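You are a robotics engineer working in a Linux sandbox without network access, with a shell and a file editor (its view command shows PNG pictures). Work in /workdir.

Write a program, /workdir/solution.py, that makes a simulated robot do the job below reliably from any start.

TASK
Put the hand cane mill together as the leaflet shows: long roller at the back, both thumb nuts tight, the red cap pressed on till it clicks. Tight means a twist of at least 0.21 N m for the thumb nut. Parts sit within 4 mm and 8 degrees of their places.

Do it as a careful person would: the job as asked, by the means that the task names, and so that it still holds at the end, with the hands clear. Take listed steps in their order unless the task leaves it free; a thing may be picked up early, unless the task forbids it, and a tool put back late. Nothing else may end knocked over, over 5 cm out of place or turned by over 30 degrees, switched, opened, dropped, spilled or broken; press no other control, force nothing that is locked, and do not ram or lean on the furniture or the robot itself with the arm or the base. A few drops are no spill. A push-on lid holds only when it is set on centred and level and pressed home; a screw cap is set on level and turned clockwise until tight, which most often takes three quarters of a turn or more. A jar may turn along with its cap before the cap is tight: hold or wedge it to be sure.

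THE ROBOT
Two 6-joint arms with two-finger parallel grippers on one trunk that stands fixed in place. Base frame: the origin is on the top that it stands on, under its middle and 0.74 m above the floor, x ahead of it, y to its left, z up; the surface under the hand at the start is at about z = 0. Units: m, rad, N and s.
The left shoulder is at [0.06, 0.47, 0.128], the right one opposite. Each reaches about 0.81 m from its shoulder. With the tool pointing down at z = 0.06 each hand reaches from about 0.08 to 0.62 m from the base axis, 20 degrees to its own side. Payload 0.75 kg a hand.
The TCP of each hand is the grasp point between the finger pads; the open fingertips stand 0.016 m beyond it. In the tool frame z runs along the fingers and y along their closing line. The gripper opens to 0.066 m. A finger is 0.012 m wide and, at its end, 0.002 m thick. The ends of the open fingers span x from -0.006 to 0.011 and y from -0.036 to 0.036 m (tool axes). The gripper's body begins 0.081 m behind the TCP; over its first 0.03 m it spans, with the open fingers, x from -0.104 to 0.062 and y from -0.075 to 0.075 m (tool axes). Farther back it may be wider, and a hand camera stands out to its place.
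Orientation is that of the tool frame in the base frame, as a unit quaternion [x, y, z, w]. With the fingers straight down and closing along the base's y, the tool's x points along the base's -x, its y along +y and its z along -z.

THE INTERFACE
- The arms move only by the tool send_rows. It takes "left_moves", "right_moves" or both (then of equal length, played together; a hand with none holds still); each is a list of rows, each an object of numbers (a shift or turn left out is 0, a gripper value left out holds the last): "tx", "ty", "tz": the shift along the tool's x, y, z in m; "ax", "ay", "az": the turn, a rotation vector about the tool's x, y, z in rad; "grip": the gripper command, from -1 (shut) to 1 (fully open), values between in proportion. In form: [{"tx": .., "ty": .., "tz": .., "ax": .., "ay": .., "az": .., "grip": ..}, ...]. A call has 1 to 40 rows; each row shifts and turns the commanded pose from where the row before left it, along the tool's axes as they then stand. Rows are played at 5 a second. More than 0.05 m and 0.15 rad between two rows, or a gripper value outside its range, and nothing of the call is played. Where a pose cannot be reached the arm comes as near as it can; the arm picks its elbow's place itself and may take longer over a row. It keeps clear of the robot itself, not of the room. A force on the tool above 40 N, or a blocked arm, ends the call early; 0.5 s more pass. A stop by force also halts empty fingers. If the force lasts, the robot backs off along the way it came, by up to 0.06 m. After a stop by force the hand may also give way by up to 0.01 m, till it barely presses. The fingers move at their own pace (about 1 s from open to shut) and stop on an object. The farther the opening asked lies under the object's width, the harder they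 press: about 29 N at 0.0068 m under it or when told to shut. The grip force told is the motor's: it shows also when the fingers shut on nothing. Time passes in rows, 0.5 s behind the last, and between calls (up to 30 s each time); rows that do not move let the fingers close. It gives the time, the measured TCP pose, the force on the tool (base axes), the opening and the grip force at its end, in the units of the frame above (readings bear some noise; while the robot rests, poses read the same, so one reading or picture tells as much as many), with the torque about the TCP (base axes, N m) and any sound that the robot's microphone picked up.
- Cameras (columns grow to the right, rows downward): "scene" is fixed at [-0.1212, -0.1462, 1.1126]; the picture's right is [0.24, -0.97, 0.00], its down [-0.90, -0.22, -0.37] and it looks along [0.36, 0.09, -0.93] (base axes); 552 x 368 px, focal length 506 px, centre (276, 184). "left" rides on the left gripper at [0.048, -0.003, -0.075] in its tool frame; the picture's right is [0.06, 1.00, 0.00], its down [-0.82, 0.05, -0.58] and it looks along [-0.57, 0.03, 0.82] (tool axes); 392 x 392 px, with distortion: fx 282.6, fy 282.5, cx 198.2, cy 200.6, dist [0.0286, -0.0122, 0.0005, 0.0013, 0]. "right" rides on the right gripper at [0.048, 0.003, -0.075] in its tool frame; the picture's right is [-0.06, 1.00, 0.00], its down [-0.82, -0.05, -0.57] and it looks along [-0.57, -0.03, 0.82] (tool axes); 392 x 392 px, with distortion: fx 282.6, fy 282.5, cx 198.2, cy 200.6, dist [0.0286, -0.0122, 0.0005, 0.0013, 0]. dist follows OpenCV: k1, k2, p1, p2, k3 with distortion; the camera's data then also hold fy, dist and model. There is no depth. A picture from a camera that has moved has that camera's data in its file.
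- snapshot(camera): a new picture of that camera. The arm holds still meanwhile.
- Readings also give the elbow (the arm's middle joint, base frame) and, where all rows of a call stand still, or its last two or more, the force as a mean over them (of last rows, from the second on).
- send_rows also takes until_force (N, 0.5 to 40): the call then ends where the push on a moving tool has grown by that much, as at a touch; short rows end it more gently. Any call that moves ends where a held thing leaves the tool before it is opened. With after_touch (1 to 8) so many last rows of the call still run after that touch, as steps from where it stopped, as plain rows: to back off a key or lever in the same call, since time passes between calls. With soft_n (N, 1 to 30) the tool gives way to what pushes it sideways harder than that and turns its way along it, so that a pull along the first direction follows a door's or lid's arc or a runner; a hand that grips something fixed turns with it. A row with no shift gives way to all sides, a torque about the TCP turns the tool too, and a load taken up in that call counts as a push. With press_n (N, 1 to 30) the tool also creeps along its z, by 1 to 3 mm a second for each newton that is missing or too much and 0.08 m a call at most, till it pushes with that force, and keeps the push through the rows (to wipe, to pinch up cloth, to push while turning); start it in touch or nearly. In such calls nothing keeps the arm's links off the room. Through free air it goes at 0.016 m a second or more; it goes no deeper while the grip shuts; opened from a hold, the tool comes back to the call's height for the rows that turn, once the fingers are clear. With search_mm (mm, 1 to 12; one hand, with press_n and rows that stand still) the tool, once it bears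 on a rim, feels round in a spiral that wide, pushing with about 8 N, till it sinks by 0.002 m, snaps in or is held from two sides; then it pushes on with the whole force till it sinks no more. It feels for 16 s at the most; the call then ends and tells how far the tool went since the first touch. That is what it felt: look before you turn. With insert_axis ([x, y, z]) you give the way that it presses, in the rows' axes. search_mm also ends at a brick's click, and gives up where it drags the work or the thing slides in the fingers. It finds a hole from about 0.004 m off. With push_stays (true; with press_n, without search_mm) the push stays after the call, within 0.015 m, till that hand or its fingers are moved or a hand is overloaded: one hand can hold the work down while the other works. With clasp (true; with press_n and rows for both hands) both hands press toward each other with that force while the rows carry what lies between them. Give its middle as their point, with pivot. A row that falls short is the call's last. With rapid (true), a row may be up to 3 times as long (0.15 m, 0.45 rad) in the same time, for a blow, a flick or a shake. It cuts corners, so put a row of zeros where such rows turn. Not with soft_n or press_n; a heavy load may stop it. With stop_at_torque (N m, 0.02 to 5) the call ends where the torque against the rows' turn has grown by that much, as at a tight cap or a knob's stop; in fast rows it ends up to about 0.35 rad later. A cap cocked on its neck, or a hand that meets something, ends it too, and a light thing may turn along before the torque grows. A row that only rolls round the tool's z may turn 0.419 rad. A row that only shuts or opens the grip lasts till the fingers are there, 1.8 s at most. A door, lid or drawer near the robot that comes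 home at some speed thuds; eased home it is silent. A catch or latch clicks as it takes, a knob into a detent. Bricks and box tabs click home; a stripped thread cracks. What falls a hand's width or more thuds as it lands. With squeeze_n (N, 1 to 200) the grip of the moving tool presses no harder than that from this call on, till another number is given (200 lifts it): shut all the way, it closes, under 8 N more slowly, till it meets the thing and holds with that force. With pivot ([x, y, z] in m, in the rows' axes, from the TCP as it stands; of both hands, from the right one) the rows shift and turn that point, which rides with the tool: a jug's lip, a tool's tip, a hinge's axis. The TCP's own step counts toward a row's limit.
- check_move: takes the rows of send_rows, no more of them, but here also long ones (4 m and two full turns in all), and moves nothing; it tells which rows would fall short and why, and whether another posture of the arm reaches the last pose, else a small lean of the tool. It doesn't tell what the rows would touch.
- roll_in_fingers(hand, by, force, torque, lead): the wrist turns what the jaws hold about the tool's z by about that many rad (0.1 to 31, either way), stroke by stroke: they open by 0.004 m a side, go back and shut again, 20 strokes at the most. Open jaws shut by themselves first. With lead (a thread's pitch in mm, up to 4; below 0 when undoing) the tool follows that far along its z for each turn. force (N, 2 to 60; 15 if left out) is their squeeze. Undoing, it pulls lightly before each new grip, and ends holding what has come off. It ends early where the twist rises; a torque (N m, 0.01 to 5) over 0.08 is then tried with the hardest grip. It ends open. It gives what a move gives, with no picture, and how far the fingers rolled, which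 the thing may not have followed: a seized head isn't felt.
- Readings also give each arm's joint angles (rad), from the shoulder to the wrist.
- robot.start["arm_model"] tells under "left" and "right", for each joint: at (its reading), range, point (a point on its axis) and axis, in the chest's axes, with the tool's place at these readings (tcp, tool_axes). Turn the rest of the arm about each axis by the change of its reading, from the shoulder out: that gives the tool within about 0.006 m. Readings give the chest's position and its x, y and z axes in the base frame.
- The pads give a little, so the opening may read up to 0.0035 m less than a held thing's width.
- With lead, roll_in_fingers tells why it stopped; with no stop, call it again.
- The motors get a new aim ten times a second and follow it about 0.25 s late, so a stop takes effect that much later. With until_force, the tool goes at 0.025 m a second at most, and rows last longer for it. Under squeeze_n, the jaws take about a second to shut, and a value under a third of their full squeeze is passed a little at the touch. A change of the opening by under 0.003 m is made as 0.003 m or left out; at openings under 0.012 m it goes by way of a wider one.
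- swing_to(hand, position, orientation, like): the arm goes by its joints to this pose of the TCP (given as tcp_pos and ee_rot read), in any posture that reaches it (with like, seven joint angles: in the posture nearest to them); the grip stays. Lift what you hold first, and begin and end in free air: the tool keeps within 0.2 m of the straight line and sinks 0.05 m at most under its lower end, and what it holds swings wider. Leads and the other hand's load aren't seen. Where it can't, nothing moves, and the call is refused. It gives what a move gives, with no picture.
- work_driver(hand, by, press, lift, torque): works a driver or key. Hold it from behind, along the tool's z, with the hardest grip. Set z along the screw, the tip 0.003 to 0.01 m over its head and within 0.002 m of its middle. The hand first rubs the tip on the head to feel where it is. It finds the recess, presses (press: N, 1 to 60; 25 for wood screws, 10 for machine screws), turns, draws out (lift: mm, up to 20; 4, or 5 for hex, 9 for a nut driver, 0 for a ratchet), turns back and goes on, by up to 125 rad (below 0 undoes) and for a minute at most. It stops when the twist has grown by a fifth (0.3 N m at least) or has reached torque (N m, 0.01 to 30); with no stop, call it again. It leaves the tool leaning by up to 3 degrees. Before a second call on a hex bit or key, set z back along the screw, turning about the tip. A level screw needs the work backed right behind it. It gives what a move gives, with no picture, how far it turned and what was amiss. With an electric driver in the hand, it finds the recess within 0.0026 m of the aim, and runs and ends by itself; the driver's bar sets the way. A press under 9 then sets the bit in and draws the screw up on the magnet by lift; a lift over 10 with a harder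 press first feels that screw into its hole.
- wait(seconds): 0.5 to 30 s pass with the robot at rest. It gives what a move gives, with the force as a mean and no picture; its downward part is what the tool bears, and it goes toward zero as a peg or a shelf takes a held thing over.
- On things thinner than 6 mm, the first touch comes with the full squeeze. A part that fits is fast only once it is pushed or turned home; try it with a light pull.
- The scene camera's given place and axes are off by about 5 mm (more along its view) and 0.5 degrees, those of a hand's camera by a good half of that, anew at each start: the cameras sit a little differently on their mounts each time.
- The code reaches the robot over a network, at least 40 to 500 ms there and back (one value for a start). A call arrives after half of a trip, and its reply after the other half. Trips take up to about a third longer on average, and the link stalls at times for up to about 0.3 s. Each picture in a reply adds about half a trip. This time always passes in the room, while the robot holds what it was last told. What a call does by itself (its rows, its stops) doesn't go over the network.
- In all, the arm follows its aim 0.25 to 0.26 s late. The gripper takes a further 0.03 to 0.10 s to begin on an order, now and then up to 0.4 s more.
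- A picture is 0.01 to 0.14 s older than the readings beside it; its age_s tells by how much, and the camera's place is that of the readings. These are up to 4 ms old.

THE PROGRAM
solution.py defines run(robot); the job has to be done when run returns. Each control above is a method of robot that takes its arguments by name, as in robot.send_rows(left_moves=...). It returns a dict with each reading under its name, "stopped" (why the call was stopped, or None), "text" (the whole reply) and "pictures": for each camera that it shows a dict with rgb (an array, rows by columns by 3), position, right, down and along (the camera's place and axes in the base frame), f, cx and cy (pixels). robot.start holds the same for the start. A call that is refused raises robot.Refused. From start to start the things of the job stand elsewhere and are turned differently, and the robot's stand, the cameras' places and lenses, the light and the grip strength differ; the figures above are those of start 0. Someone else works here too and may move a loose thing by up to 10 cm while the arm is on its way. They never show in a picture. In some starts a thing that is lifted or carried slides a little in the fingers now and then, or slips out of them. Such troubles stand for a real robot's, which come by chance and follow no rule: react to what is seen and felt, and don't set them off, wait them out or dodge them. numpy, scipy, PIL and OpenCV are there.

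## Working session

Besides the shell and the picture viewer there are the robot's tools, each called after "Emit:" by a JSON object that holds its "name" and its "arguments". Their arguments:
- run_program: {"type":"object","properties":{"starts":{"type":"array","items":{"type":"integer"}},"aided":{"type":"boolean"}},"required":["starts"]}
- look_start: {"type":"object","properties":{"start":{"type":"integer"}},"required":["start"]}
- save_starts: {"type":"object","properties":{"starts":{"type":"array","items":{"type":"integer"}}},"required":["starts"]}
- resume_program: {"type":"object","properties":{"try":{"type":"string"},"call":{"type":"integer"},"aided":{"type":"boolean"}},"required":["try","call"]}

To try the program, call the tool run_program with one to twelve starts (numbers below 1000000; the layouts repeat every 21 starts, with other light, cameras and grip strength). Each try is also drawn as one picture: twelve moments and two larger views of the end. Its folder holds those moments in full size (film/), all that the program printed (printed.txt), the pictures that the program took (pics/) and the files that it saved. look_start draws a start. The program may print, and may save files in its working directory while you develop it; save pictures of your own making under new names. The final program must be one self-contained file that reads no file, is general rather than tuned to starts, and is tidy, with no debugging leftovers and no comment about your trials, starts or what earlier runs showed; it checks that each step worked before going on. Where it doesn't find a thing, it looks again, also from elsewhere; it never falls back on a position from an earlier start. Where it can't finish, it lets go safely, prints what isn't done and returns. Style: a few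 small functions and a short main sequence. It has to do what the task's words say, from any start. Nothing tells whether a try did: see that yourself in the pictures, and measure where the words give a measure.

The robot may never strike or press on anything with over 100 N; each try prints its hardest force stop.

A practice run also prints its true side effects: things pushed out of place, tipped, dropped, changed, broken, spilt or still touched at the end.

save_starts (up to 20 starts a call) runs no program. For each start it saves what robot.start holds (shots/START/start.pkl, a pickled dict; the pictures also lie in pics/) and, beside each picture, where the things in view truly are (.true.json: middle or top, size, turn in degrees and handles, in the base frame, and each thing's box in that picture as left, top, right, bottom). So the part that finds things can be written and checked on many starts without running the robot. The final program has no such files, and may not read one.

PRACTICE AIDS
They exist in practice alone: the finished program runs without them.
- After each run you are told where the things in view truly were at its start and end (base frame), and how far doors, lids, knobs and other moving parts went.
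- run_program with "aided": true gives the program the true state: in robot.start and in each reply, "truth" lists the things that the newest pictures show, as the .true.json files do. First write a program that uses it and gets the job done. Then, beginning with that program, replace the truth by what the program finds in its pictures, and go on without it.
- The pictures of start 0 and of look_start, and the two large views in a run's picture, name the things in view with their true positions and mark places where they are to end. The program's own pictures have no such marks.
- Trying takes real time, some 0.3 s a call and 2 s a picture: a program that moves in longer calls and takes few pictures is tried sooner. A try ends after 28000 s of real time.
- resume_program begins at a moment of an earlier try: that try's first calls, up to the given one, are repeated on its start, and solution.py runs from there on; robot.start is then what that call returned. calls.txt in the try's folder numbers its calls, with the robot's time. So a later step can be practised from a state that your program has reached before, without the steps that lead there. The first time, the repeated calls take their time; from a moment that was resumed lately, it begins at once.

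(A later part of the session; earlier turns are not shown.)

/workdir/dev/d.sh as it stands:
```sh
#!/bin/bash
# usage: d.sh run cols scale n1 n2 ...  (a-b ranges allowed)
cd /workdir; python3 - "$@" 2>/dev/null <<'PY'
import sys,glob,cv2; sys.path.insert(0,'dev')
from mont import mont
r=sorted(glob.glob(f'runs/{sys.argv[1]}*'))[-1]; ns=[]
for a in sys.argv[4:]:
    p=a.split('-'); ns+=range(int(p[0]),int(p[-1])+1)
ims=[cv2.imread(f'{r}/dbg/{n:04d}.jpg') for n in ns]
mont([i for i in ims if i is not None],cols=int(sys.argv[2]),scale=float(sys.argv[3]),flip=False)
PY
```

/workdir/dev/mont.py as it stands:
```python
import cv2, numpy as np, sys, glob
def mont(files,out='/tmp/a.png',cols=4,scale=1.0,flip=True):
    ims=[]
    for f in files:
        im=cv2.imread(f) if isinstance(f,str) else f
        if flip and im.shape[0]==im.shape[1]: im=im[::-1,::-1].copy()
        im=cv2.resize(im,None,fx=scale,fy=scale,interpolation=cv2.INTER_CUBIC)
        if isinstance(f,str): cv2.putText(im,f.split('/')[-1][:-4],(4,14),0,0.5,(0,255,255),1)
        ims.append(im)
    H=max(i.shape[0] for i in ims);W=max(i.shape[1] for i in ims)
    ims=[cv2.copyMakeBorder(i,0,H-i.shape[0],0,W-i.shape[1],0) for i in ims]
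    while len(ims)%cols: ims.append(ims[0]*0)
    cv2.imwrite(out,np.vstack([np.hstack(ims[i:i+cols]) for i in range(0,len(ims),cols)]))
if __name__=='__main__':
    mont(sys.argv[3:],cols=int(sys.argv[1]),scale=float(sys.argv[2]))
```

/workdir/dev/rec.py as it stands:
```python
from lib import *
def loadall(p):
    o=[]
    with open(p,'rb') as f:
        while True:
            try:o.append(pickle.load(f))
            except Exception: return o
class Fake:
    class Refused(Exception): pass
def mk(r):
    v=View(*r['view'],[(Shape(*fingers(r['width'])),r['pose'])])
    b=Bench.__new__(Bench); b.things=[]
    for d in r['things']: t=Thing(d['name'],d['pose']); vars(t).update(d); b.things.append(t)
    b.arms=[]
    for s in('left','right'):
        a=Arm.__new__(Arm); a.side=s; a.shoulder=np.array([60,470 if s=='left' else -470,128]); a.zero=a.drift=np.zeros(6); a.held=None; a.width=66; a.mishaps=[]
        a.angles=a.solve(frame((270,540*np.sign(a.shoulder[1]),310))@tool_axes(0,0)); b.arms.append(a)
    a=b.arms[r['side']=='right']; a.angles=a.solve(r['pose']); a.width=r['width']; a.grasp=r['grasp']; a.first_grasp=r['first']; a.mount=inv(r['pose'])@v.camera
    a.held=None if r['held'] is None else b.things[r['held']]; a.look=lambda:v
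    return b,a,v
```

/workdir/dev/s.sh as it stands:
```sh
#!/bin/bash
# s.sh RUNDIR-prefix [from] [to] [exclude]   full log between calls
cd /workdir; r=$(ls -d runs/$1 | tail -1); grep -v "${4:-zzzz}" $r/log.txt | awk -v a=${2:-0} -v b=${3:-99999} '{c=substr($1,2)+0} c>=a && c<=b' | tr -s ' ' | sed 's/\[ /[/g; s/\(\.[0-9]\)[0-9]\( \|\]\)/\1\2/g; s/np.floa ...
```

```bash
cd /workdir; ls runs | tail -15; for s in 38; do W=170 dev/s.sh 041_start$s 1060 1300 'MILL\|SIGHT\|miss' | head -230; done
```

```text
040_start33
040_start34
040_start35
041_start36
041_start37
041_start38
041_start39
041_start40
041_start41
041_start42
041_start43
041_start45
041_start47
041_start49
041_start50
c1071 #231 alt 0.4 1.0 [1.1 -0.2 -3.1 -0.0 -0.5 -0.1]
c1071 #231 LOAD cap 1.0 [1.0 -0.2 -3.6 -0.1 -0.4 -0.2] 21.1
c1074 #233 LOAD cap 0.8 [0.2 -0.0 -0.6 -0.0 -0.1 -0.0] 21.1
c1074 #234 SEEN [0.4 0.9 25.0 -0.3 -0.3 0.4 ]
c1075 #234 at [-0.2 -0.4 19.9] F [4.4 -9.3 2.2] strain -inf 0 
c1077 #235 LOAD cap 0.9 [0.0 -0.0 -0.0 -0.0 -0.1 -0.1] 21.1
c1077 #236 SEEN [1.2 -0.0 16.1 -0.0 -0.6 0.2]
c1077 #236 at [-0.5 -0.7 16.2] F [4.7 -7.7 1.9] strain -inf 0 
c1078 #236 at [-0.1 0.1 15.1] F [4.1 -8.4 2.3] strain 0.0 0 
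c1079 #236 at [-0.2 0.2 15.2] F [3.7 -6.1 0.2] strain -0.9 1.2 
c1080 #236 at [-0.2 0.0 14.2] F [3.1 -6.2 1.8] strain 0.7 1.2 
c1081 #236 at [-0.2 0.0 13.0] F [4. -6.7 1.3] strain 0.1 1.1 
c1082 #236 at [-0.3 0.1 12.4] F [3. -7.2 2. ] strain 1.3 1.6 
c1083 #236 at [-0.2 0.3 12.1] F [3.7 -6.7 1.6] strain 1.7 2.4 
c1084 #236 at [-0.1 0.1 10.7] F [4.4 -6.4 0.8] strain 0.6 2.1 
c1085 #236 at [-0.2 0.0 10.2] F [3.6 -6.3 1.6] strain 2.0 2.7 
c1086 #236 at [-0.0 0.1 9.2] F [4.5 -7.3 1.8] strain 2.3 2.8 
c1087 #236 at [0.1 0. 9.2] F [1.2 -3. -0.1] strain 1.5 3.9 
c1088 #236 at [0.1 0.0 9.2] F [2.6 -5. 0.9] strain 3.6 5.0 
c1089 #236 at [0.1 -0.1 9.2] F [2.6 -5.8 2.1] strain 5.9 6.1 
c1090 #236 stirred 1.2
c1090 #236 at [-0.2 0.3 9.2] F [0.7 -0.3 1.6] strain -0.7 0 
c1091 #236 at [-0.2 -0.2 9.2] F [2.2 -4.8 1.9] strain 0.8 1.2 
c1092 #236 at [-0.0 -0.4 9.1] F [1.5 -5.5 3.8] strain 3.7 2.2 
c1093 #236 at [0.1 -0.6 9.0] F [2.7 -5.3 4.3] strain 5.1 3.1 
c1094 #236 at [0.1 -0.6 9.0] F [1.3 -2.3 3.2] strain 5.2 4.3 
c1095 #236 at [0.1 -0.6 9.0] F [2.5 -3.3 4.8] strain 7.9 5.4 
c1096 #236 stirred 1.8
c1096 #236 at [0.1 0.1 9.2 ] F [0. -1. 3.2] strain 0.9 0 
c1097 #236 at [0.0 0.1 9.2 ] F [0.6 -0.2 2.6] strain 1.4 1.1 
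c1098 #236 at [0.0 0.1 9.1] F [0.8 -1. 4.2] strain 4.1 2.2 
c1099 #236 at [0.0 0.1 9.1 ] F [0.8 -2. 5.3] strain 6.2 3.2 
c1100 #236 stirred 2.4
c1100 #236 at [0.3 -0.2 9.0] F [0.1 -0.5 5.2] strain 2.9 0 
c1101 #236 at [0.2 -0.2 9.0] F [-1.5 0.9 4.4] strain 3.2 1.1 
c1102 #236 at [0.2 -0.2 9.0] F [-0.2 -0.9 6.2] strain 6.1 2.2 
c1103 #236 stirred 3
c1103 #236 at [0.5 -0.5 8.9] F [1.5 -2.7 7.5] strain 5.2 0 
c1104 #236 at [0.5 -0.4 8.8] F [1.1 -1.8 7.6] strain 6.3 1.0 
c1105 #237 LOAD cap 0.9 [-0.1 0.0 -0.0 -0.0 -1.0 0.0] 21.1
c1105 #238 SEEN [0.5 0.3 8.9 1.1 -1.3 -0.3]
c1105 #238 PECK cap [0. 0.] stuck [0.1 -0.4 8.9] 
c1107 #239 LOAD cap 0.9 [-0.0 0.0 0.0 0.0 0.2 0.1 ] 21.1
c1107 #240 SEEN [0.3 0.5 16.3 0.2 0.0 -0.0]
c1107 #240 at [0.5 -0.3 16.3 ] F [0.5 -0.9 1.7] strain -inf 0 
c1108 #240 at [-0.1 0.0 13.5] F [1.4 -1.5 3. ] strain 0.0 0 
c1109 #240 at [-0.1 -0.2 13.0] F [0.2 -0.9 2.4] strain -0.0 0.6 
c1110 #240 at [-0.0 -0.3 12.1] F [0.9 -2.7 2.5] strain 0.3 0.8 
c1111 #240 at [-0.4 0.4 9.5] F [-2.1 4.3 -1. ] strain -4.0 0 
c1112 #240 at [-0.3 0.2 9.0] F [-1.3 3.4 -0.9] strain -3.4 0.5 
c1113 #240 at [-0.1 -0.2 8.8] F [-0.4 -0.2 3. ] strain 1.5 1.5 
c1114 #240 at [0.0 -0.2 8.8] F [-0.4 0.7 3.9] strain 3.4 2.5 
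c1115 #240 at [0.3 -0.5 8.8] F [1. -1.7 5.9] strain 6.5 3.6 
c1116 #240 stirred 1.2
c1116 #240 at [0.4 -0.9 8.6] F [0.6 -1.9 7.4] strain 4.4 0 
c1117 #240 at [0.3 -0.9 8.6] F [-1. 1.5 5.5] strain 3.6 1.1 
c1118 #240 at [0.3 -0.9 8.6] F [-0.4 0.1 7.1] strain 6.3 2.2 
c1119 #240 stirred 1.8
c1119 #240 at [0.3 -0.6 8.6] F [-0.4 0.5 6. ] strain 3.0 0 
c1120 #240 at [0.6 -1.5 8.6] F [0.1 0.6 8.3] strain 6.4 1.1 
c1121 #240 stirred 2.4
c1121 #240 at [0.2 -0.6 8.6] F [-2.1 3.4 5.9] strain 2.9 0 
c1122 #240 at [0.3 -0.6 8.7 ] F [-1.1 1.8 7.1] strain 5.2 1.1 
c1123 #240 at [0.4 -0.7 8.6] F [-1.2 2.2 5.7] strain 4.9 2.2 
c1124 #240 at [0.5 -0.9 8.6] F [-1.9 2.4 8.6] strain 8.9 3.3 
c1125 #240 stirred 3
c1125 #240 at [0.7 -1.4 8.7] F [0. -0.9 11.7] strain 8.7 0 
c1126 #241 LOAD cap 0.9 [0.0 -0.0 -0.0 -0.0 -0.1 -0.0] 21.1
c1126 #242 SEEN [0.5 1.1 9.5 1.1 -0.2 -0.3]
c1126 #242 PECK cap [0. 0.] stuck [0.7 -0.9 9.6 ] 
c1127 #242 at [0.5 -0.6 17.9] F [-0.2 0.2 2.4] strain -inf 0 
c1129 #243 LOAD cap 0.9 [-0.0 0. 0.0 0.0 -0.1 0.0] 21.1
c1129 #244 SEEN [-0.6 -0.3 15.9 -0.1 -0.1 0.1]
c1129 #244 at [-0.2 -0.6 15.9] F [-0.2 -0.4 2.3] strain -inf 0 
c1130 #244 at [-0.2 -0.4 14.7] F [0.2 -1.6 2.6] strain 0.0 0 
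c1131 #244 at [-0.3 -0.2 13.0] F [1.1 -2.3 2.5] strain -0.1 0 
c1132 #244 at [-0.5 -0.2 11.4] F [0.1 -2.3 1.1] strain -1.5 0 
c1133 #244 at [-0.3 -0.1 10.2] F [0.9 -2.6 4.1] strain 1.5 0 
c1134 #244 at [0.1 -0.7 10.0] F [0.8 -4.3 5.3] strain 3.6 0.9 
c1135 #244 at [0.3 -0.9 9.9] F [1.1 -4.4 7.6] strain 6.8 1.8 
c1136 #244 stirred 1.2
c1136 #244 at [0.2 -0.8 9.8] F [-1. 0.2 5.2] strain 2.6 0 
c1137 #244 at [0.6 -1.3 9.8] F [1.6 -4.7 9.2] strain 7.7 1.1 
c1138 #244 stirred 1.8
c1138 #244 at [0.1 -0.2 10.0] F [1.7 -4.1 7.8] strain 5.2 0 
c1139 #244 at [0.0 -0.3 10.0] F [-2. 2.7 4.1] strain 2.6 1.1 
c1140 #244 at [-0.2 -0.6 9.9] F [0.7 -2.2 8. ] strain 7.5 2.1 
c1141 #244 stirred 2.4
c1141 #244 at [-0.0 -0.3 9.9 ] F [-1.7 0.5 7.2] strain 4.6 0 
c1142 #244 at [0.2 -1.0 9.9] F [1. -2.2 9.6] strain 8.1 1.1 
c1143 #244 stirred 3
c1143 #244 at [0.1 -0.7 9.8] F [-1.5 0.7 8.3] strain 5.7 0 
c1144 #245 LOAD cap 0.9 [0.0 -0. -0.0 0. -0.0 -0.0] 21.1
c1144 #246 SEEN [-0.5 0.4 9.8 0.9 0.1 -0.2]
c1144 #246 PECK cap [1.5 0. ] stuck [0.7 0.3 9.8] 
c1145 #246 at [0.7 0.0 17.6] F [-0.1 0.8 2.3] strain -inf 0 
c1147 #247 LOAD cap 0.9 [0.7 -0.0 -0.0 0.0 4.1 0.4] 21.1
c1147 #248 SEEN [0.2 1.5 16.1 3.4 2.2 -0.3]
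c1147 #248 at [1.6 0.6 16.1] F [-0.2 -0.4 2.9] strain -inf 0 
c1148 #248 at [1.2 0.8 13.0] F [0.3 -0.8 2.6] strain 0.0 0 
c1149 #248 at [0.6 0.9 10.9] F [-1.2 2.5 0.8] strain -1.8 0 
c1150 #248 at [1.7 0.8 10.1] F [1.4 -2. 5. ] strain 2.7 0.3 
c1151 #248 at [1.9 0.5 10. ] F [0.8 -2.6 6.6] strain 5.2 1.2 
c1152 #248 at [2.2 0.3 9.9] F [1. -2.3 7.1] strain 6.8 2.3 
c1153 #248 stirred 1.2
c1153 #248 at [2.0 0.4 9.9] F [-0.5 1. 7.6] strain 5.0 0 
c1154 #248 at [2.0 0.0 10.1] F [1. -2.3 8.5] strain 7.2 1.3 
c1155 #248 stirred 1.8
c1155 #248 at [2.0 0.1 10.0] F [-0.3 -1.9 7.4] strain 4.8 0 
c1156 #248 at [2.0 0.2 10.0] F [-1.1 0.6 7.5] strain 6.0 1.1 
c1157 #248 stirred 2.4
c1157 #248 at [1.4 0.8 10.0] F [-1.7 3.8 3.9] strain 1.3 0 
c1158 #248 at [1.4 0.8 10.0] F [-3.2 4.9 5. ] strain 3.5 1.1 
c1159 #248 at [1.5 0.6 10.0] F [-1.9 3.2 6.1] strain 5.7 2.2 
c1160 #248 stirred 3
c1160 #248 at [1.9 0.2 10.1] F [-0.3 1.5 9.9] strain 7.3 0 
c1161 #249 LOAD cap 0.9 [-0.7 0.0 0.0 -0.1 -4.1 -0.4] 21.1
c1161 #250 SEEN [0.4 1.2 9.8 0.5 -0.5 0.1]
c1161 #250 PECK cap [-1.5 0. ] stuck [0.8 -0.9 9.8] 
c1162 #250 at [0.1 -0.2 21.3] F [3.2 -6.4 0.5] strain -inf 0 
c1164 #251 LOAD cap 0.9 [0.0 0.0 -0.1 0.0 -0.2 0.0] 21.1
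c1164 #252 SEEN [0.2 -1. 15.4 0.1 -0.4 -0.0]
c1164 #252 at [0.5 0.0 15.4] F [3.9 -6.3 1.5] strain -inf 0 
c1165 #252 at [0.5 -0.0 15.2] F [3.3 -7.7 1.6] strain 0.0 0 
c1166 #252 at [0.7 -0.2 14.6] F [2.8 -7.4 1.8] strain 0.7 0.5 
c1167 #252 at [0.3 0.2 12.4] F [3.1 -7.3 1.8] strain 0.2 0 
c1168 #252 at [0.4 -0.0 12.1] F [3.1 -6.1 1.3] strain 0.6 0.9 
c1169 #252 at [0.3 0.1 11.9] F [2.8 -5.8 1.1] strain 1.2 1.7 
c1170 #252 at [0.5 0.3 12.2] F [2.5 -2.7 0.2] strain 1.7 3.1 
c1171 #252 at [0.3 -0.2 10.9] F [3.5 -5.2 1.4] strain 2.8 3.0 
c1172 #252 at [0.6 -0.1 10.2] F [4.3 -7.4 3.7] strain 5.6 3.5 
c1173 #252 stirred 1.2
c1173 #252 at [0.1 0.8 10.0] F [0.6 -1.2 0.5] strain -1.1 0 
c1174 #252 at [0.3 0.2 10.0] F [2.4 -4.5 2.3] strain 1.8 1.1 
c1175 #252 at [0.3 0.2 10.0] F [2.7 -5.4 3.5] strain 4.1 2.2 
c1176 #252 at [0.4 -0.1 10.0] F [3.1 -5.6 4.3] strain 6.0 3.3 
c1177 #252 stirred 1.8
c1177 #252 at [0.5 1.0 10.2] F [0.6 0.4 1.9] strain 0.3 0 
c1178 #252 at [0.4 0.8 10.1] F [-0.2 0.5 1.7] strain 1.2 1.1 
c1179 #252 at [0.4 0.7 10.1] F [1.9 -3.9 3.9] strain 4.5 2.2 
c1180 #252 at [0.7 0.1 10.0] F [2.8 -3.3 5.5] strain 7.0 3.1 
c1181 #252 stirred 2.4
c1181 #252 at [0.7 0.2 10.1] F [-0.7 0.8 2.6] strain 1.0 0 
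c1182 #252 at [0.6 0.2 10.0] F [-1.4 1.7 4. ] strain 3.5 1.1 
c1183 #252 at [0.6 0.1 10.0] F [0. -1.1 3.9] strain 4.5 2.2 
c1184 #252 at [0.7 -0.2 10.1] F [0.9 -0.2 5.7] strain 7.4 3.3 
c1185 #252 stirred 3
c1185 #252 at [1.1 0.0 9.8] F [1.1 -1.5 9.1] strain 7.5 0 
c1186 #253 LOAD cap 0.9 [0.0 0. -0.0 0.0 0.2 -0.0] 21.1
c1186 #254 SEEN [-0.3 -0.4 9.9 1.7 -0.6 -0.5]
c1186 #254 PECK cap [0. 1.5] stuck [-0.1 0.5 9.8] 
c1187 #254 at [0.5 -0.1 17.4] F [0.2 -2.1 3.9] strain -inf 0 
c1188 #254 at [0.4 0.0 17.2] F [-1. 1.2 3.1] strain 0.0 0 
c1190 #255 LOAD cap 0.9 [-0.0 0.0 0.1 0.0 0.3 0.0] 21.1
c1190 #256 SEEN [-0.5 1.3 14.5 0.2 0.2 0.0]
c1190 #256 at [0.1 0.2 14.5] F [-0.6 -0.5 2.5] strain -inf 0 
c1191 #256 at [-0.4 0.2 11.5] F [-1.7 1.8 0.8] strain 0.0 0 
c1192 #256 at [-0.3 0.0 11.1] F [-0.1 -0.7 2. ] strain 1.9 0.7 
c1193 #256 at [-0.9 0.1 10.7] F [0.2 -0.5 2.8] strain 3.4 1.4 
c1194 #256 at [-0.6 -0.2 9.6] F [-0.6 -0.4 4.7] strain 5.3 1.4 
c1195 #256 at [0.1 -1.2 9.9] F [0.2 -3.9 9.1] strain 11.1 2.8 
c1196 #256 stirred 1.2
c1196 #256 at [-0.2 -1.2 9.9] F [-0.7 0.5 6.6] strain 5.8 0 
c1197 #256 stirred 1.8
c1197 #256 at [-0.3 -0.9 9.8] F [-0.4 -2.6 8.3] strain 7.5 0 
c1198 #256 stirred 2.4
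c1198 #256 at [-0.2 -1.1 9.8] F [-1.3 1.4 6. ] strain 5.2 0 
c1199 #256 at [-0.3 -1.3 9.8] F [-3.2 2.5 4.9] strain 5.2 1.1 
c1200 #256 at [-0.2 -1.2 9.8] F [-1.7 1.8 6.7] strain 8.1 2.2 
c1201 #256 stirred 3
c1201 #256 at [-0.5 -0.7 9.7] F [-1.2 1.1 7. ] strain 6.2 0 
c1202 #257 LOAD cap 0.9 [0. -0.0 -0.0 -0.0 -0.2 -0.0] 21.1
c1202 #258 SEEN [0.2 1.2 9.7 0.8 0.1 -0.2]
c1202 #258 PECK cap [-0. -1.5] stuck [1.0 -0.7 9.7] 
c1202 #258 TROUBLE the cap does not go in
c1205 #258 LOAD cap 0.8 [0.1 0.0 -0.1 0.0 -0.2 0.1] 21.1
c1208 #259 LOAD cap 0.9 [-0.1 0.0 0.2 0.0 0.1 0.0] 21.1
c1209 #260 at [0.9 1.3 9.9] F [-0.3 -0.7 1.7] strain -inf 0 
c1210 #260 at [-0.1 1.1 7.6] F [-0.1 -1.7 2. ] strain 0.0 0 
c1211 #260 at [0. 0.4 6.2] F [-0.1 -0.1 2.2] strain 0.4 0.2 
c1212 #260 at [-0.1 0.6 5.6] F [0.8 0.2 2. ] strain 0.7 0.7 
c1213 #260 at [0.0 0.7 4.6] F [-0.4 1.5 6.9] strain 5.8 0.9 
c1214 #260 at [0.1 0.6 4.5] F [-0.2 0.9 7. ] strain 7.2 2.2 
c1215 #260 at [-0.0 0.5 4.4] F [-0.4 1.2 13.1] strain 14.5 3.4 
c1218 #261 ===== cap t2482 cpu172
c1218 #261 PLAN cap left 10.2 lean 12 [119.8 160.4 16.0]
c1229 #264 ROBOT send_rows stopped in row 3 (left hand): the force on the tool passed its limit at 40 N (the readings are from after the stop); the commanded pose is now 
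c1230 #264 TROUBLE the left arm stopped short
c1243 #264 CANDIDATE 5.7 [120.8 158.5 8.5 ] 0
c1251 #268 EXAMINE cap [120.8 158.5 8.5 ] 0.7 141 [120.1 156.7 5.5] 3
c1251 #268 ===== cap t2548 cpu175
c1251 #268 PLAN cap left 11.5 lean 12 [120.1 156.7 5.5]
c1262 #271 alt 0.3 0.7 [0.8 -0.1 -2.5 -0.0 4.5 0.0]
c1262 #271 LOAD cap 0.7 [1.4 -0.0 -2.5 -0.0 4.8 0.0] 20.7
c1265 #273 LOAD cap 0.7 [0.2 -0.0 -0.3 -0.0 0.1 -0.0] 20.7
c1265 #274 SEEN [-0.4 0.8 24.9 -0.0 -0.4 -0.1]
c1266 #274 at [-0.5 -0.7 19.7] F [0.7 0.3 2.2] strain -inf 0 
c1268 #275 LOAD cap 0.7 [0.0 0.0 -0.1 -0.0 0.1 0.1] 20.7
c1268 #276 SEEN [-0.7 -0.4 12.9 0.1 0.1 -0.6]
c1268 #276 at [-0.7 0.1 12.9] F [-2.1 3.4 1.5] strain -inf 0 
c1269 #276 at [-0.6 0.2 12.8] F [-2. 2.2 5.1] strain 0.0 0 
c1270 #276 at [-0.1 -1.1 13.1] F [0.6 -1.2 7.9] strain 4.1 1.3 
c1271 #276 at [0.3 -1.6 13.2] F [1.7 -2.6 10. ] strain 7.6 2.7 
c1272 #276 stirred 1.2
c1272 #276 at [-0.2 -0.6 13.1] F [-1. -0.9 7. ] strain 1.9 0 
c1273 #276 at [-0.3 -0.7 12.7] F [-0.6 -0.6 7.7] strain 3.4 0.8 
c1274 #276 at [0.6 -1.1 13. ] F [1.6 -3. 11.6] strain 8.7 2.2 
c1275 #276 stirred 1.8
c1275 #276 at [-0.3 -0.1 12.6] F [-2.2 1.7 5.6] strain 0.5 0 
c1276 #276 at [-0.2 -0.2 12.6] F [-1.5 1.9 8. ] strain 4.0 1.1 
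c1277 #276 at [-0.1 -0.5 12.6] F [-0.9 0.4 9.7] strain 6.8 2.2 
c1278 #276 stirred 2.4
c1278 #276 at [0.1 -0.4 12.4] F [-1. 1.7 7.3] strain 2.2 0 
c1279 #276 at [0.0 -0.5 12.3] F [-1.2 2.3 8.1] strain 4.1 1.1 
c1280 #276 at [0.0 -0.5 12.3] F [-0.7 -0.2 9.4] strain 6.5 2.2 
c1281 #276 stirred 3
c1281 #276 at [1.5 -1.7 12.1] F [2.6 -4.3 12.7] strain 7.6 0 
c1282 #277 LOAD cap 0.7 [0.4 -0.0 -0.0 0.0 3.0 -0.0] 20.7
c1282 #278 SEEN [1.7 0.3 11.9 1.0 1.4 -0.3]
c1282 #278 PECK cap [0. 0.] stuck [1.6 -0.9 11.8] 
c1283 #278 at [0.4 0.6 19.2] F [4.5 -6.8 1.1] strain -inf 0 
c1285 #279 LOAD cap 0.7 [0.0 -0.0 0.0 -0.0 0.2 0.0] 20.7
c1285 #280 SEEN [0.2 0.4 14.6 -0.1 0.3 0.0]
c1285 #280 at [0.5 0.1 14.6] F [5.1 -7.2 1.4] strain -inf 0 
c1286 #280 at [0.5 0.1 14.7] F [4.3 -5.1 0.1] strain 0.0 0 
c1287 #280 at [0.7 0. 13.6] F [4.8 -6.5 1.2] strain 1.1 0 
c1288 #280 at [0.8 -0.2 13.5] F [4. -5.3 1.9] strain 2.9 1.1 
c1289 #280 at [0.1 0.5 12.6] F [4.3 -5.4 0.9] strain 2.2 1.4 
c1290 #280 at [0.2 0.2 12.5] F [3.6 -4.6 1.9] strain 4.2 2.4 
c1291 #280 at [-0.2 -0.2 12.4] F [3.5 -5.8 1.7] strain 5.0 3.4 
```

```bash
cd /workdir; for r in runs/040_* runs/041_*; do echo "== $r"; grep -h "PECK cap\|RESULT cap\|PRESS\|  cap \|TROUBLE.*cap\|ROBOT" $r/log.txt | tr -s ' ' | sed 's/\[ /[/g' | cut -c1-170 | awk '!/ROBOT send_rows stopped.*torque/' | tail -14; done 2>&1 | head -220
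```

```text
== runs/040_start23
c1014 #215 PECK cap [0. 0.] IN [-1.14 0.79 7.69] T(1 23 160) t8
c1017 #217 RESULT cap 0.51 [-0.87 0.13 -0.48 -0.43 -0.2 0.19] [([-1.1, 22.0, 160.0], 162, 0)]
c1023 #218 ROBOT send_rows heard: snap
c1023 #218 PRESS 18 [-1.2 2.3 20.6] [296.28 51.73 182.09]
c1025 #218 cap [([-0.1, 22.1, 159.0], 162, 0)]
== runs/040_start33
c525 #118 ROBOT send_rows stopped in row 14 (right hand): the held thing left the tool; the commanded pose is now the measured one
c937 #206 ROBOT send_rows stopped in row 1 (right hand): the force on the tool passed its limit at 40 N (the readings are from after the stop); the commanded pose is now 
c1126 #247 PECK cap [0. 0.] IN [-0.61 2.43 7.79] 
c1129 #249 RESULT cap 0.46 [-0.95 0.73 0.56 -0.03 -0.04 0.02] []
c1135 #250 ROBOT send_rows heard: snap
c1135 #250 PRESS 18 [0.4 0.3 19.7] [238.66 28.14 181.82]
c1137 #250 cap []
== runs/040_start34
c394 #84 ROBOT send_rows stopped in row 36 (left hand): the held thing left the tool; the commanded pose is now the measured one
c706 #152 ROBOT send_rows right hand out of reach, approached as far as the arm can: row 1 (row 1: the arm would meet the robot's body; short by 0.007 m and 0.0 rad)
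c748 #161 ROBOT send_rows right hand out of reach, approached as far as the arm can: row 1 (row 1: the arm would meet the robot's body; short by 0.009 m and 0.0 rad)
c1156 #254 PECK cap [0. 0.] IN [0.76 -1. 1.97] 
c1159 #256 RESULT cap 0.64 [0.23 1.06 0.13 -0.19 0.12 -0.38] []
c1166 #257 ROBOT send_rows heard: snap
c1166 #257 PRESS 18 [-0.2 -2.4 20.4] [131.96 -146.96 180.25]
c1168 #257 cap []
== runs/040_start35
c953 #220 TROUBLE the cap has shifted too far in the fingers
c972 #223 TROUBLE the cap is not where it should be
c1026 #237 PECK cap [0. 0.] IN [0.64 -1.12 5.7 ] 
c1029 #239 RESULT cap 0.47 [-0.56 1.14 1.35 -0.03 0.02 0.09] []
c1035 #240 ROBOT send_rows heard: snap
c1035 #240 PRESS 18 [0. -0.1 20.1] [211.17 -119.45 180.49]
c1037 #240 cap []
== runs/041_start36
c1263 #273 PECK cap [0. 0.] IN [0.26 0.88 8.42] 
c1266 #275 RESULT cap 1.0 [-0.29 1.64 7.95 -0.22 -0.16 0.24] []
c1266 #275 TROUBLE the cap does not sit in its place
c1308 #285 PECK cap [0. 0.] stuck [1.39 0.63 8.8 ] 
c1322 #287 ROBOT send_rows heard: snap
c1327 #289 PECK cap [0. 0.] IN [1.32 1.92 7.79] 
c1330 #291 RESULT cap 1.0 [1.2 2.8 6.78 -0.3 0.04 -0.52] []
c1330 #291 TROUBLE the cap does not sit in its place
c1340 #294 ROBOT send_rows heard: pop
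c1368 #301 PECK cap [0. 0.] IN [-1.32 -1.4 7.76] 
c1371 #303 RESULT cap 0.61 [-2.12 -1.13 4.35 -0.12 0.16 0.03] []
c1377 #304 ROBOT send_rows heard: snap
c1377 #304 PRESS 18 [-0.3 -0.9 22.1] [270.19 65.66 180.52]
c1379 #304 cap []
== runs/041_start37
c1037 #229 PECK cap [0. 0.] IN [-0.63 1.43 3.25] 
c1040 #231 RESULT cap 0.58 [-1.32 0.08 0.34 0.3 -0.08 -0.05] []
c1047 #232 ROBOT send_rows heard: snap
c1047 #232 PRESS 18 [0.7 -0.3 21. ] [209.21 -123.7 180.5 ]
c1049 #232 cap []
== runs/041_start38
c1105 #238 PECK cap [0. 0.] stuck [0.14 -0.49 8.92] 
c1126 #242 PECK cap [0. 0.] stuck [0.77 -0.92 9.6 ] 
c1144 #246 PECK cap [1.5 0. ] stuck [0.75 0.38 9.82] 
c1161 #250 PECK cap [-1.5 0. ] stuck [0.84 -0.94 9.83] 
c1186 #254 PECK cap [0. 1.5] stuck [-0.16 0.58 9.89] 
c1202 #258 PECK cap [-0. -1.5] stuck [1.04 -0.75 9.73] 
c1202 #258 TROUBLE the cap does not go in
c1229 #264 ROBOT send_rows stopped in row 3 (left hand): the force on the tool passed its limit at 40 N (the readings are from after the stop); the commanded pose is now 
c1282 #278 PECK cap [0. 0.] stuck [1.62 -0.99 11.89] 
c1309 #282 PECK cap [0. 0.] IN [-0.55 0.76 3.11] 
c1312 #284 RESULT cap 0.65 [-1.7 0.61 1.48 -0.13 0.01 -0.11] []
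c1318 #285 ROBOT send_rows heard: snap
c1318 #285 PRESS 18 [-1.9 4.2 20.7] [350.74 29.52 181.91]
c1320 #285 cap []
== runs/041_start39
== runs/041_start40
c988 #216 PECK cap [0. 0.] IN [-1.8 1.28 4.76] 
c991 #218 RESULT cap 0.51 [-1.35 0.02 0.27 0.03 -0.2 0.08] []
c997 #219 ROBOT send_rows heard: snap
c997 #219 PRESS 18 [0.4 1. 20.6] [210.21 105.84 181.52]
c999 #219 cap []
== runs/041_start41
c976 #227 PECK cap [0. 0.] IN [0.05 1.89 4.86] 
c979 #229 RESULT cap 0.49 [-1.16 -0.7 0.39 -0. -0.01 0.11] []
c986 #230 ROBOT send_rows heard: snap
c986 #230 PRESS 18 [0.1 -1.9 20.7] [161.75 -121.83 181.1 ]
c988 #230 cap []
== runs/041_start42
c1021 #224 PECK cap [0. 0.] IN [-0.85 1.58 2.73] 
c1024 #226 RESULT cap 0.61 [-1.23 -0.76 -0.7 0.02 -0.21 -0.15] []
c1031 #227 ROBOT send_rows heard: snap
c1031 #227 PRESS 18 [-0.1 -1.7 22.7] [248.05 -132.72 181.26]
c1033 #227 cap []
== runs/041_start43
c950 #218 TROUBLE the cap has shifted too far in the fingers
c977 #225 TROUBLE the cap left the fingers
c1030 #239 PECK cap [0. 0.] IN [-0.29 -1.81 5.78] 
c1033 #241 RESULT cap 0.52 [1.07 -1.37 -0.89 0.13 0.04 -0.1 ] []
c1039 #242 ROBOT send_rows heard: snap
c1039 #242 PRESS 18 [-1.1 -1.5 20.8] [246.17 -103.44 180.88]
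c1041 #242 cap []
== runs/041_start45
c1024 #220 PECK cap [0. 0.] IN [-0.34 1.34 6.28] 
c1027 #222 RESULT cap 0.77 [-2.01 2.83 5.11 -0.14 0.14 0.09] []
c1034 #223 PRESS 18 [0.2 -3.2 19.9] [166.24 -48.89 181.87]
c1035 #223 ROBOT swing_to heard: snap
c1036 #223 cap []
== runs/041_start47
c1073 #234 PECK cap [0. 0.] IN [0.81 -0.52 3.64] 
c1076 #236 RESULT cap 0.57 [-1.12 -1. 0.66 0.1 -0.05 0.1 ] []
c1083 #237 ROBOT send_rows heard: snap
c1083 #237 PRESS 18 [-0.6 -1.5 22. ] [231.19 -10.35 181.15]
c1085 #237 cap []
== runs/041_start49
c899 #203 ROBOT send_rows stopped in row 18 (right hand): the held thing left the tool; the commanded pose is now the measured one
c1083 #246 PECK cap [0. 0.] stuck [0.22 -1.34 16.51] 
c1104 #250 PECK cap [0. 0.] IN [-0.65 2.26 8.11] 
c1107 #252 RESULT cap 0.47 [-0.24 -0.92 0.55 -0.02 0.01 0.14] []
c1113 #253 ROBOT send_rows heard: snap
c1113 #253 PRESS 18 [-0.1 2. 20.6] [228.08 155.6 181.82]
c1115 #253 cap []
== runs/041_start50
c913 #207 TROUBLE the cap has shifted too far in the fingers
c951 #215 TROUBLE the cap left the fingers
c977 #220 TROUBLE the cap is not where it should be
c1003 #225 TROUBLE the cap is not where it should be
c1057 #239 PECK cap [0. 0.] stuck [1.1 0.58 12.45] T(-3 25 169) t4
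c1071 #243 PECK cap [0. 0.] stuck [0.43 0.44 12.18] T(-3 24 169) t2
c1089 #247 PECK cap [1.5 0. ] IN [0.7 -1.16 2.3 ] T(-1 24 160) t3
c1092 #249 RESULT cap 0.56 [-0.04 -1.24 -1.03 -0.12 0.18 0.04] [([0.8, 23.1, 160.0], 302, 0)]
c1098 #250 PRESS 18 [-0.3 0. 20.9] [254.41 -110.33 181.86]
c1100 #250 ROBOT send_rows heard: snap
c1100 #250 cap []
```

```bash
cd /workdir; cat dev/lib.py | head -150; cat dev/tt.py
```

```text
import glob,os,sys
for f in sorted(glob.glob('/workdir/src/[a-z]_*.py')):
    exec(compile(open(f).read(),f,'exec'),globals())
import json,pickle,time
from mont import mont
np.set_printoptions(precision=2,suppress=True,linewidth=200)
def cam_of(p):
    U,_,V=np.linalg.svd(np.array([p['right'],p['down'],p['along']]).T); T=frame(np.array(p['position'])*1000); T[:3,:3]=U@V; return T
def load_pic(path):
    d=json.load(open(path[:-4]+'.json')); d['rgb']=cv2.imread(path)[:,:,::-1].copy(); return d
def load(path):
    d=load_pic(path); return View(d,cam_of(d))
COLS=((0,255,255),(255,0,255),(255,255,0),(0,0,255),(0,255,0),(255,128,0))
def overlay(view,items,scale=2,screens=(),text='',normals=False):
    im=cv2.resize(view.image[:,:,::-1].copy(),None,fx=scale,fy=scale,interpolation=cv2.INTER_CUBIC)
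    for k,(shape,pose) in enumerate(items):
        _,_,px,n,c=view.edges(shape,pose,[s for s in screens if s[0] is not shape],4)
        for (u,v),m in zip(px,n):
            p=(int((u+.5)*scale),int((v+.5)*scale)); cv2.circle(im,p,1 if scale>=2 else 0,COLS[k%6],-1)
            if normals: cv2.line(im,p,(int(p[0]+6*m[0]),int(p[1]+6*m[1])),COLS[k%6])
    if im.shape[0]==im.shape[1]: im=im[::-1,::-1].copy()
    if text: cv2.putText(im,text,(4,14),0,0.5,(0,255,255),1)
    return im
def sheet(ims,cols=4,scale=1.0,out='/tmp/a.png'): mont(ims,out,cols,scale,flip=False)
NAMES={'mill foot':'foot','strainer cup':'cup','bearing plate':'plate','thumb nut':'nut','crank cap':'cap'}
def truth_pose(t):
    n=NAMES.get(t['name'],t['name'])
    if n not in SHAPES: return n,None
    c=np.array(t['centre'])*1000; sh=SHAPES[n]; R=spin((t['yaw']-90*(n=='crank'))*DEG)
    mid={'foot':np.array([0,-8,60.5])}.get(n,sh.middle)
    if t['tilt']>45: R=R@frame(turn=(0,np.pi/2,0))
    T=frame(c-R[:3,:3]@mid)@R
    if t['tilt']<5 and abs(T[2,3])<1.5: T[2,3]=0
    return n,T
def truth_things(bench,truth):
    for t in (truth['things'] if isinstance(truth,dict) else truth):
        n,T=truth_pose(t)
        if T is not None and not any(o.name==n and norm(o.pose[:3,3]-T[:3,3])<15 for o in bench.things):
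            bench.things.append(Thing(n,T))
DBG={'n':0,'on':False,'calls':0}
def name_of(shape): return next((k for k,v in SHAPES.items() if v is shape),'?')
def dbg(view,items,text,screens=()):
    if not DBG['on']: return
    os.makedirs('dbg',exist_ok=True); DBG['n']+=1
    cv2.imwrite(f"dbg/{DBG['n']:04d}.jpg",overlay(view,items,2,screens,f"{DBG['n']} c{DBG['calls']} {text}"))
_fit=fit
def fit(views,shape,guess,sigma,*a,**k):
    r=_fit(views,shape,guess,sigma,*a,**k)
    if DBG['on'] and views:
        dbg(views[-1],[(shape,r.pose)],f'{name_of(shape)} q{r.quality:.2f} n{r.count}',k.get('screens',()))
    return r
def log(*a):
    with open('log.txt','a') as f: print(f"c{DBG['calls']} #{DBG['n']}",*a,file=f)
TIMES={}; T0=time.time()
def times(): print('wall',round(time.time()-T0),'cpu',round(time.process_time()),{k:(n,round(t)) for k,(n,t) in TIMES.items()})
class Spy:
    def __init__(s,robot): s.r=robot; s.start=robot.start; s.Refused=robot.Refused; DBG['on']=True
    def __getattr__(s,name):
        def call(**k):
            t0=time.time(); r=getattr(s.r,name)(**k); DBG['calls']+=1; e=TIMES.setdefault(name,[0,0]); e[0]+=1; e[1]+=time.time()-t0
            DBG['time']=r.get('time_s',DBG.get('time'))
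            if r.get('truth'):
                DBG['truth']=r['truth']
                for t in tlist(r['truth']): DBG.setdefault('seen',{})[t['name'],*np.round(t['centre'],2)]=t
            with open('calls.pkl','ab') as f: pickle.dump((name,k,{a:b for a,b in r.items() if a!='pictures'}),f)
            extra=[l for l in r['text'].split('\n') if not l.startswith(('stops so far','truth','left_','right_','time_s','chest','left joints','right joints'))]
            if extra and name!='snapshot': log('   ROBOT',name,' / '.join(extra)[:600])
            return r
        return call

UNITS=np.array([1,1,1,DEG,DEG,DEG])
def tlist(T): return [] if not T else T['things'] if isinstance(T,dict) else T
def tr(name):
    T=tlist(DBG.get('truth')); f=[x for x in T if x['name']=='mill foot']
    if not f: return None
    F=truth_pose(f[0])[1]; P=[(apply(inv(F),np.array(x['centre'])*1000),x) for x in T if NAMES.get(x['name'],x['name'])==name]
    return [(p.round(1).tolist(),round(x['yaw']-f[0]['yaw'])%360,x['tilt']) for p,x in P if abs(p[0])<140 and abs(p[1])<70]
def checkpoint(b):
    os.makedirs('state',exist_ok=True)
    keep=('zero','shift','way','shoulder','mount','aim','drift','angles','width','clicks')
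    pickle.dump(([{k:getattr(a,k) for k in keep} for a in b.arms],[dict(vars(t)) for t in b.things]),open(f"state/{DBG['calls']}.pkl",'wb'))
    return f"t{DBG.get('time',0):.0f} cpu{time.process_time():.0f}"
def restore(robot,path):
    A,T=pickle.load(open(path,'rb'))
    robot.start.setdefault('pictures',{})
    for s in('left','right'): robot.start['pictures'][s]=dict(position=[0,0,0],right=[1,0,0],down=[0,1,0],along=[0,0,1])
    b=Bench(robot)
    for a,v in zip(b.arms,A): vars(a).update(v)
    for v in T: t=Thing(v['name'],v['pose']); vars(t).update(v); b.things.append(t)
    return b
def pack(view): return dict(rgb=view.image,f=view.focal[0],fy=view.focal[1],cx=view.centre[0]+.5,cy=view.centre[1]+.5,dist=view.dist),view.camera
def quiet(f):
    def g(*a,**k):
        on=DBG['on']; DBG['on']=False
        try: return f(*a,**k)
        finally: DBG['on']=on
    return g
def record(kind,bench,arm,view,**k):
    with open('views.pkl','ab') as f: pickle.dump(dict(kind=kind,view=pack(view),side=arm.side,pose=arm.pose,width=arm.width,grasp=arm.grasp,first=arm.first_grasp,held=bench.things.index(arm.held) if arm.held else None,things=[dict(vars(t)) for t in bench.things],call=DBG['calls'],truth=DBG.get('truth'),**k),f)
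_check_load=quiet(check_load)
def check_load(bench,arm,view):
    record('load',bench,arm,view)
    try: return _check_load(bench,arm,view)
    finally: dbg(view,[(arm.held.shape,arm.load)],'load '+arm.held.name,bench.standing())
_check_mill=check_mill
def check_mill(bench,arm,view,span):
    record('mill',bench,arm,view,span=span); return _check_mill(bench,arm,view,span)
_look=Arm.look
def look(self): DBG['view']=_look(self); return DBG['view']
Arm.look=look
_sight=quiet(sight)
def sight(bench,arm,thing,span,sigma):
    before=thing.pose,thing.known
    try: return _sight(bench,arm,thing,span,sigma)
    finally:
        record('sight',bench,arm,DBG['view'],thing=bench.things.index(thing),before=before,span=span,sigma=sigma)
        dbg(DBG['view'],[(thing.shape,thing.pose)],'sight '+thing.name,bench.standing(thing))
def audit(b):
    o=''
    for t in DBG.get('seen',{}).values():
        n,P=truth_pose(t)
        if P is None: continue
        c=[x for x in b.things if x.name==n and x.lying==(tilt_of(P)>1) and norm(x.middle-apply(P,x.shape.core))<(50 if x.lying else 15)]
        if not c: o+=f' MISSING {n}{P[:3,3].round()}'
        elif n in('plate','crank','foot') and abs(wrap(yaw_of(c[0].pose@inv(P))))>.1: o+=f' YAW {n} {wrap(yaw_of(c[0].pose@inv(P)))/DEG:.0f}'
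    log('AUDIT',len(b.things),o)
_explore=quiet(explore)
def explore(b): _explore(b); audit(b)
look_again=quiet(look_again)
_settle=settle
def settle(views,shape,guess,screens):
    r=_settle(views,shape,guess,screens)
    with open('examine.pkl','ab') as f: pickle.dump(dict(views=[(pack(v),[(sh.points,v.camera@p) for sh,p in v.screens]) for v in views],name=name_of(shape),guess=guess,screens=[(name_of(a),p) for a,p in screens if name_of(a)!='?'],truth=DBG.get('truth'),call=DBG['calls']),f)
    DBG['on']=True
    for v in views: dbg(v,[(shape,r.pose)],f'examine q{r.quality:.2f}',screens)
    DBG['on']=False
    return r
_run=run
def run(robot):
    try: _run(Spy(robot))
    except Exception:
        import traceback; log('CRASH',traceback.format_exc()); raise
    finally:
        import resource; log('END',DBG.get('time'),time.process_time(),resource.getrusage(0).ru_maxrss//1024,'MB')
def true_of(arm):
    L=[x for x in tlist(DBG.get('truth')) if arm.held and NAMES.get(x['name'],x['name'])==arm.held.name]; f=[x for x in tlist(DBG.get('truth')) if x['name']=='mill foot']
    if not L or not f: return ''
    x=min(L,key=lambda x:norm(np.array(x['centre'])*1000-arm.pose[:3,3])); p=apply(inv(truth_pose(f[0])[1]),np.array(x['centre'])*1000)
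    return f"T({p[0]:.0f} {p[1]:.0f} {p[2]:.0f}) t{x['tilt']}"
"""tt.py run from to names... : true poses (foot axes) whenever they change"""
from rec import *
run,a,b,names=sys.argv[1],int(sys.argv[2]),int(sys.argv[3]),sys.argv[4:]
C=loadall(f'/workdir/runs/{run}/calls.pkl'); foot=None; last=None
for i,(n,k,r) in enumerate(C):
    L=tlist(r.get('truth'))
    foot=next((x for x in L if x['name']=='mill foot'),foot)
    if foot and a<=i+1<=b and L:
        F=truth_pose(foot)[1]; s=''
        for x in L:
            nm=NAMES.get(x['name'],x['name'])
            if any(nm.endswith(q) for q in names):
                p=apply(inv(F),np.array(x['centre'])*1000)
                if abs(p[0])<150 and abs(p[1])<90 or os.environ.get('ALL'): s+=f" {nm[:2]}[{p[0]:.1f} {p[1]:.1f} {p[2]:.0f}]y{(x['yaw']-foot['yaw'])%360:.0f}t{x['tilt']}"
        if s!=last and s: print(f'c{i+1}',s); last=s
```

```bash
cd /workdir; dev/d.sh 041_start36 3 0.6 273 275 289 291 301 303; cp /tmp/a.png /tmp/a1.png; dev/d.sh 041_start38 3 0.6 231 233 237 238 282 284; cd dev; python3 tt.py 041_start36 1200 1400 cap; python3 tt.py 041_start38 1000 1400 cap
```

```text
(no output)
```

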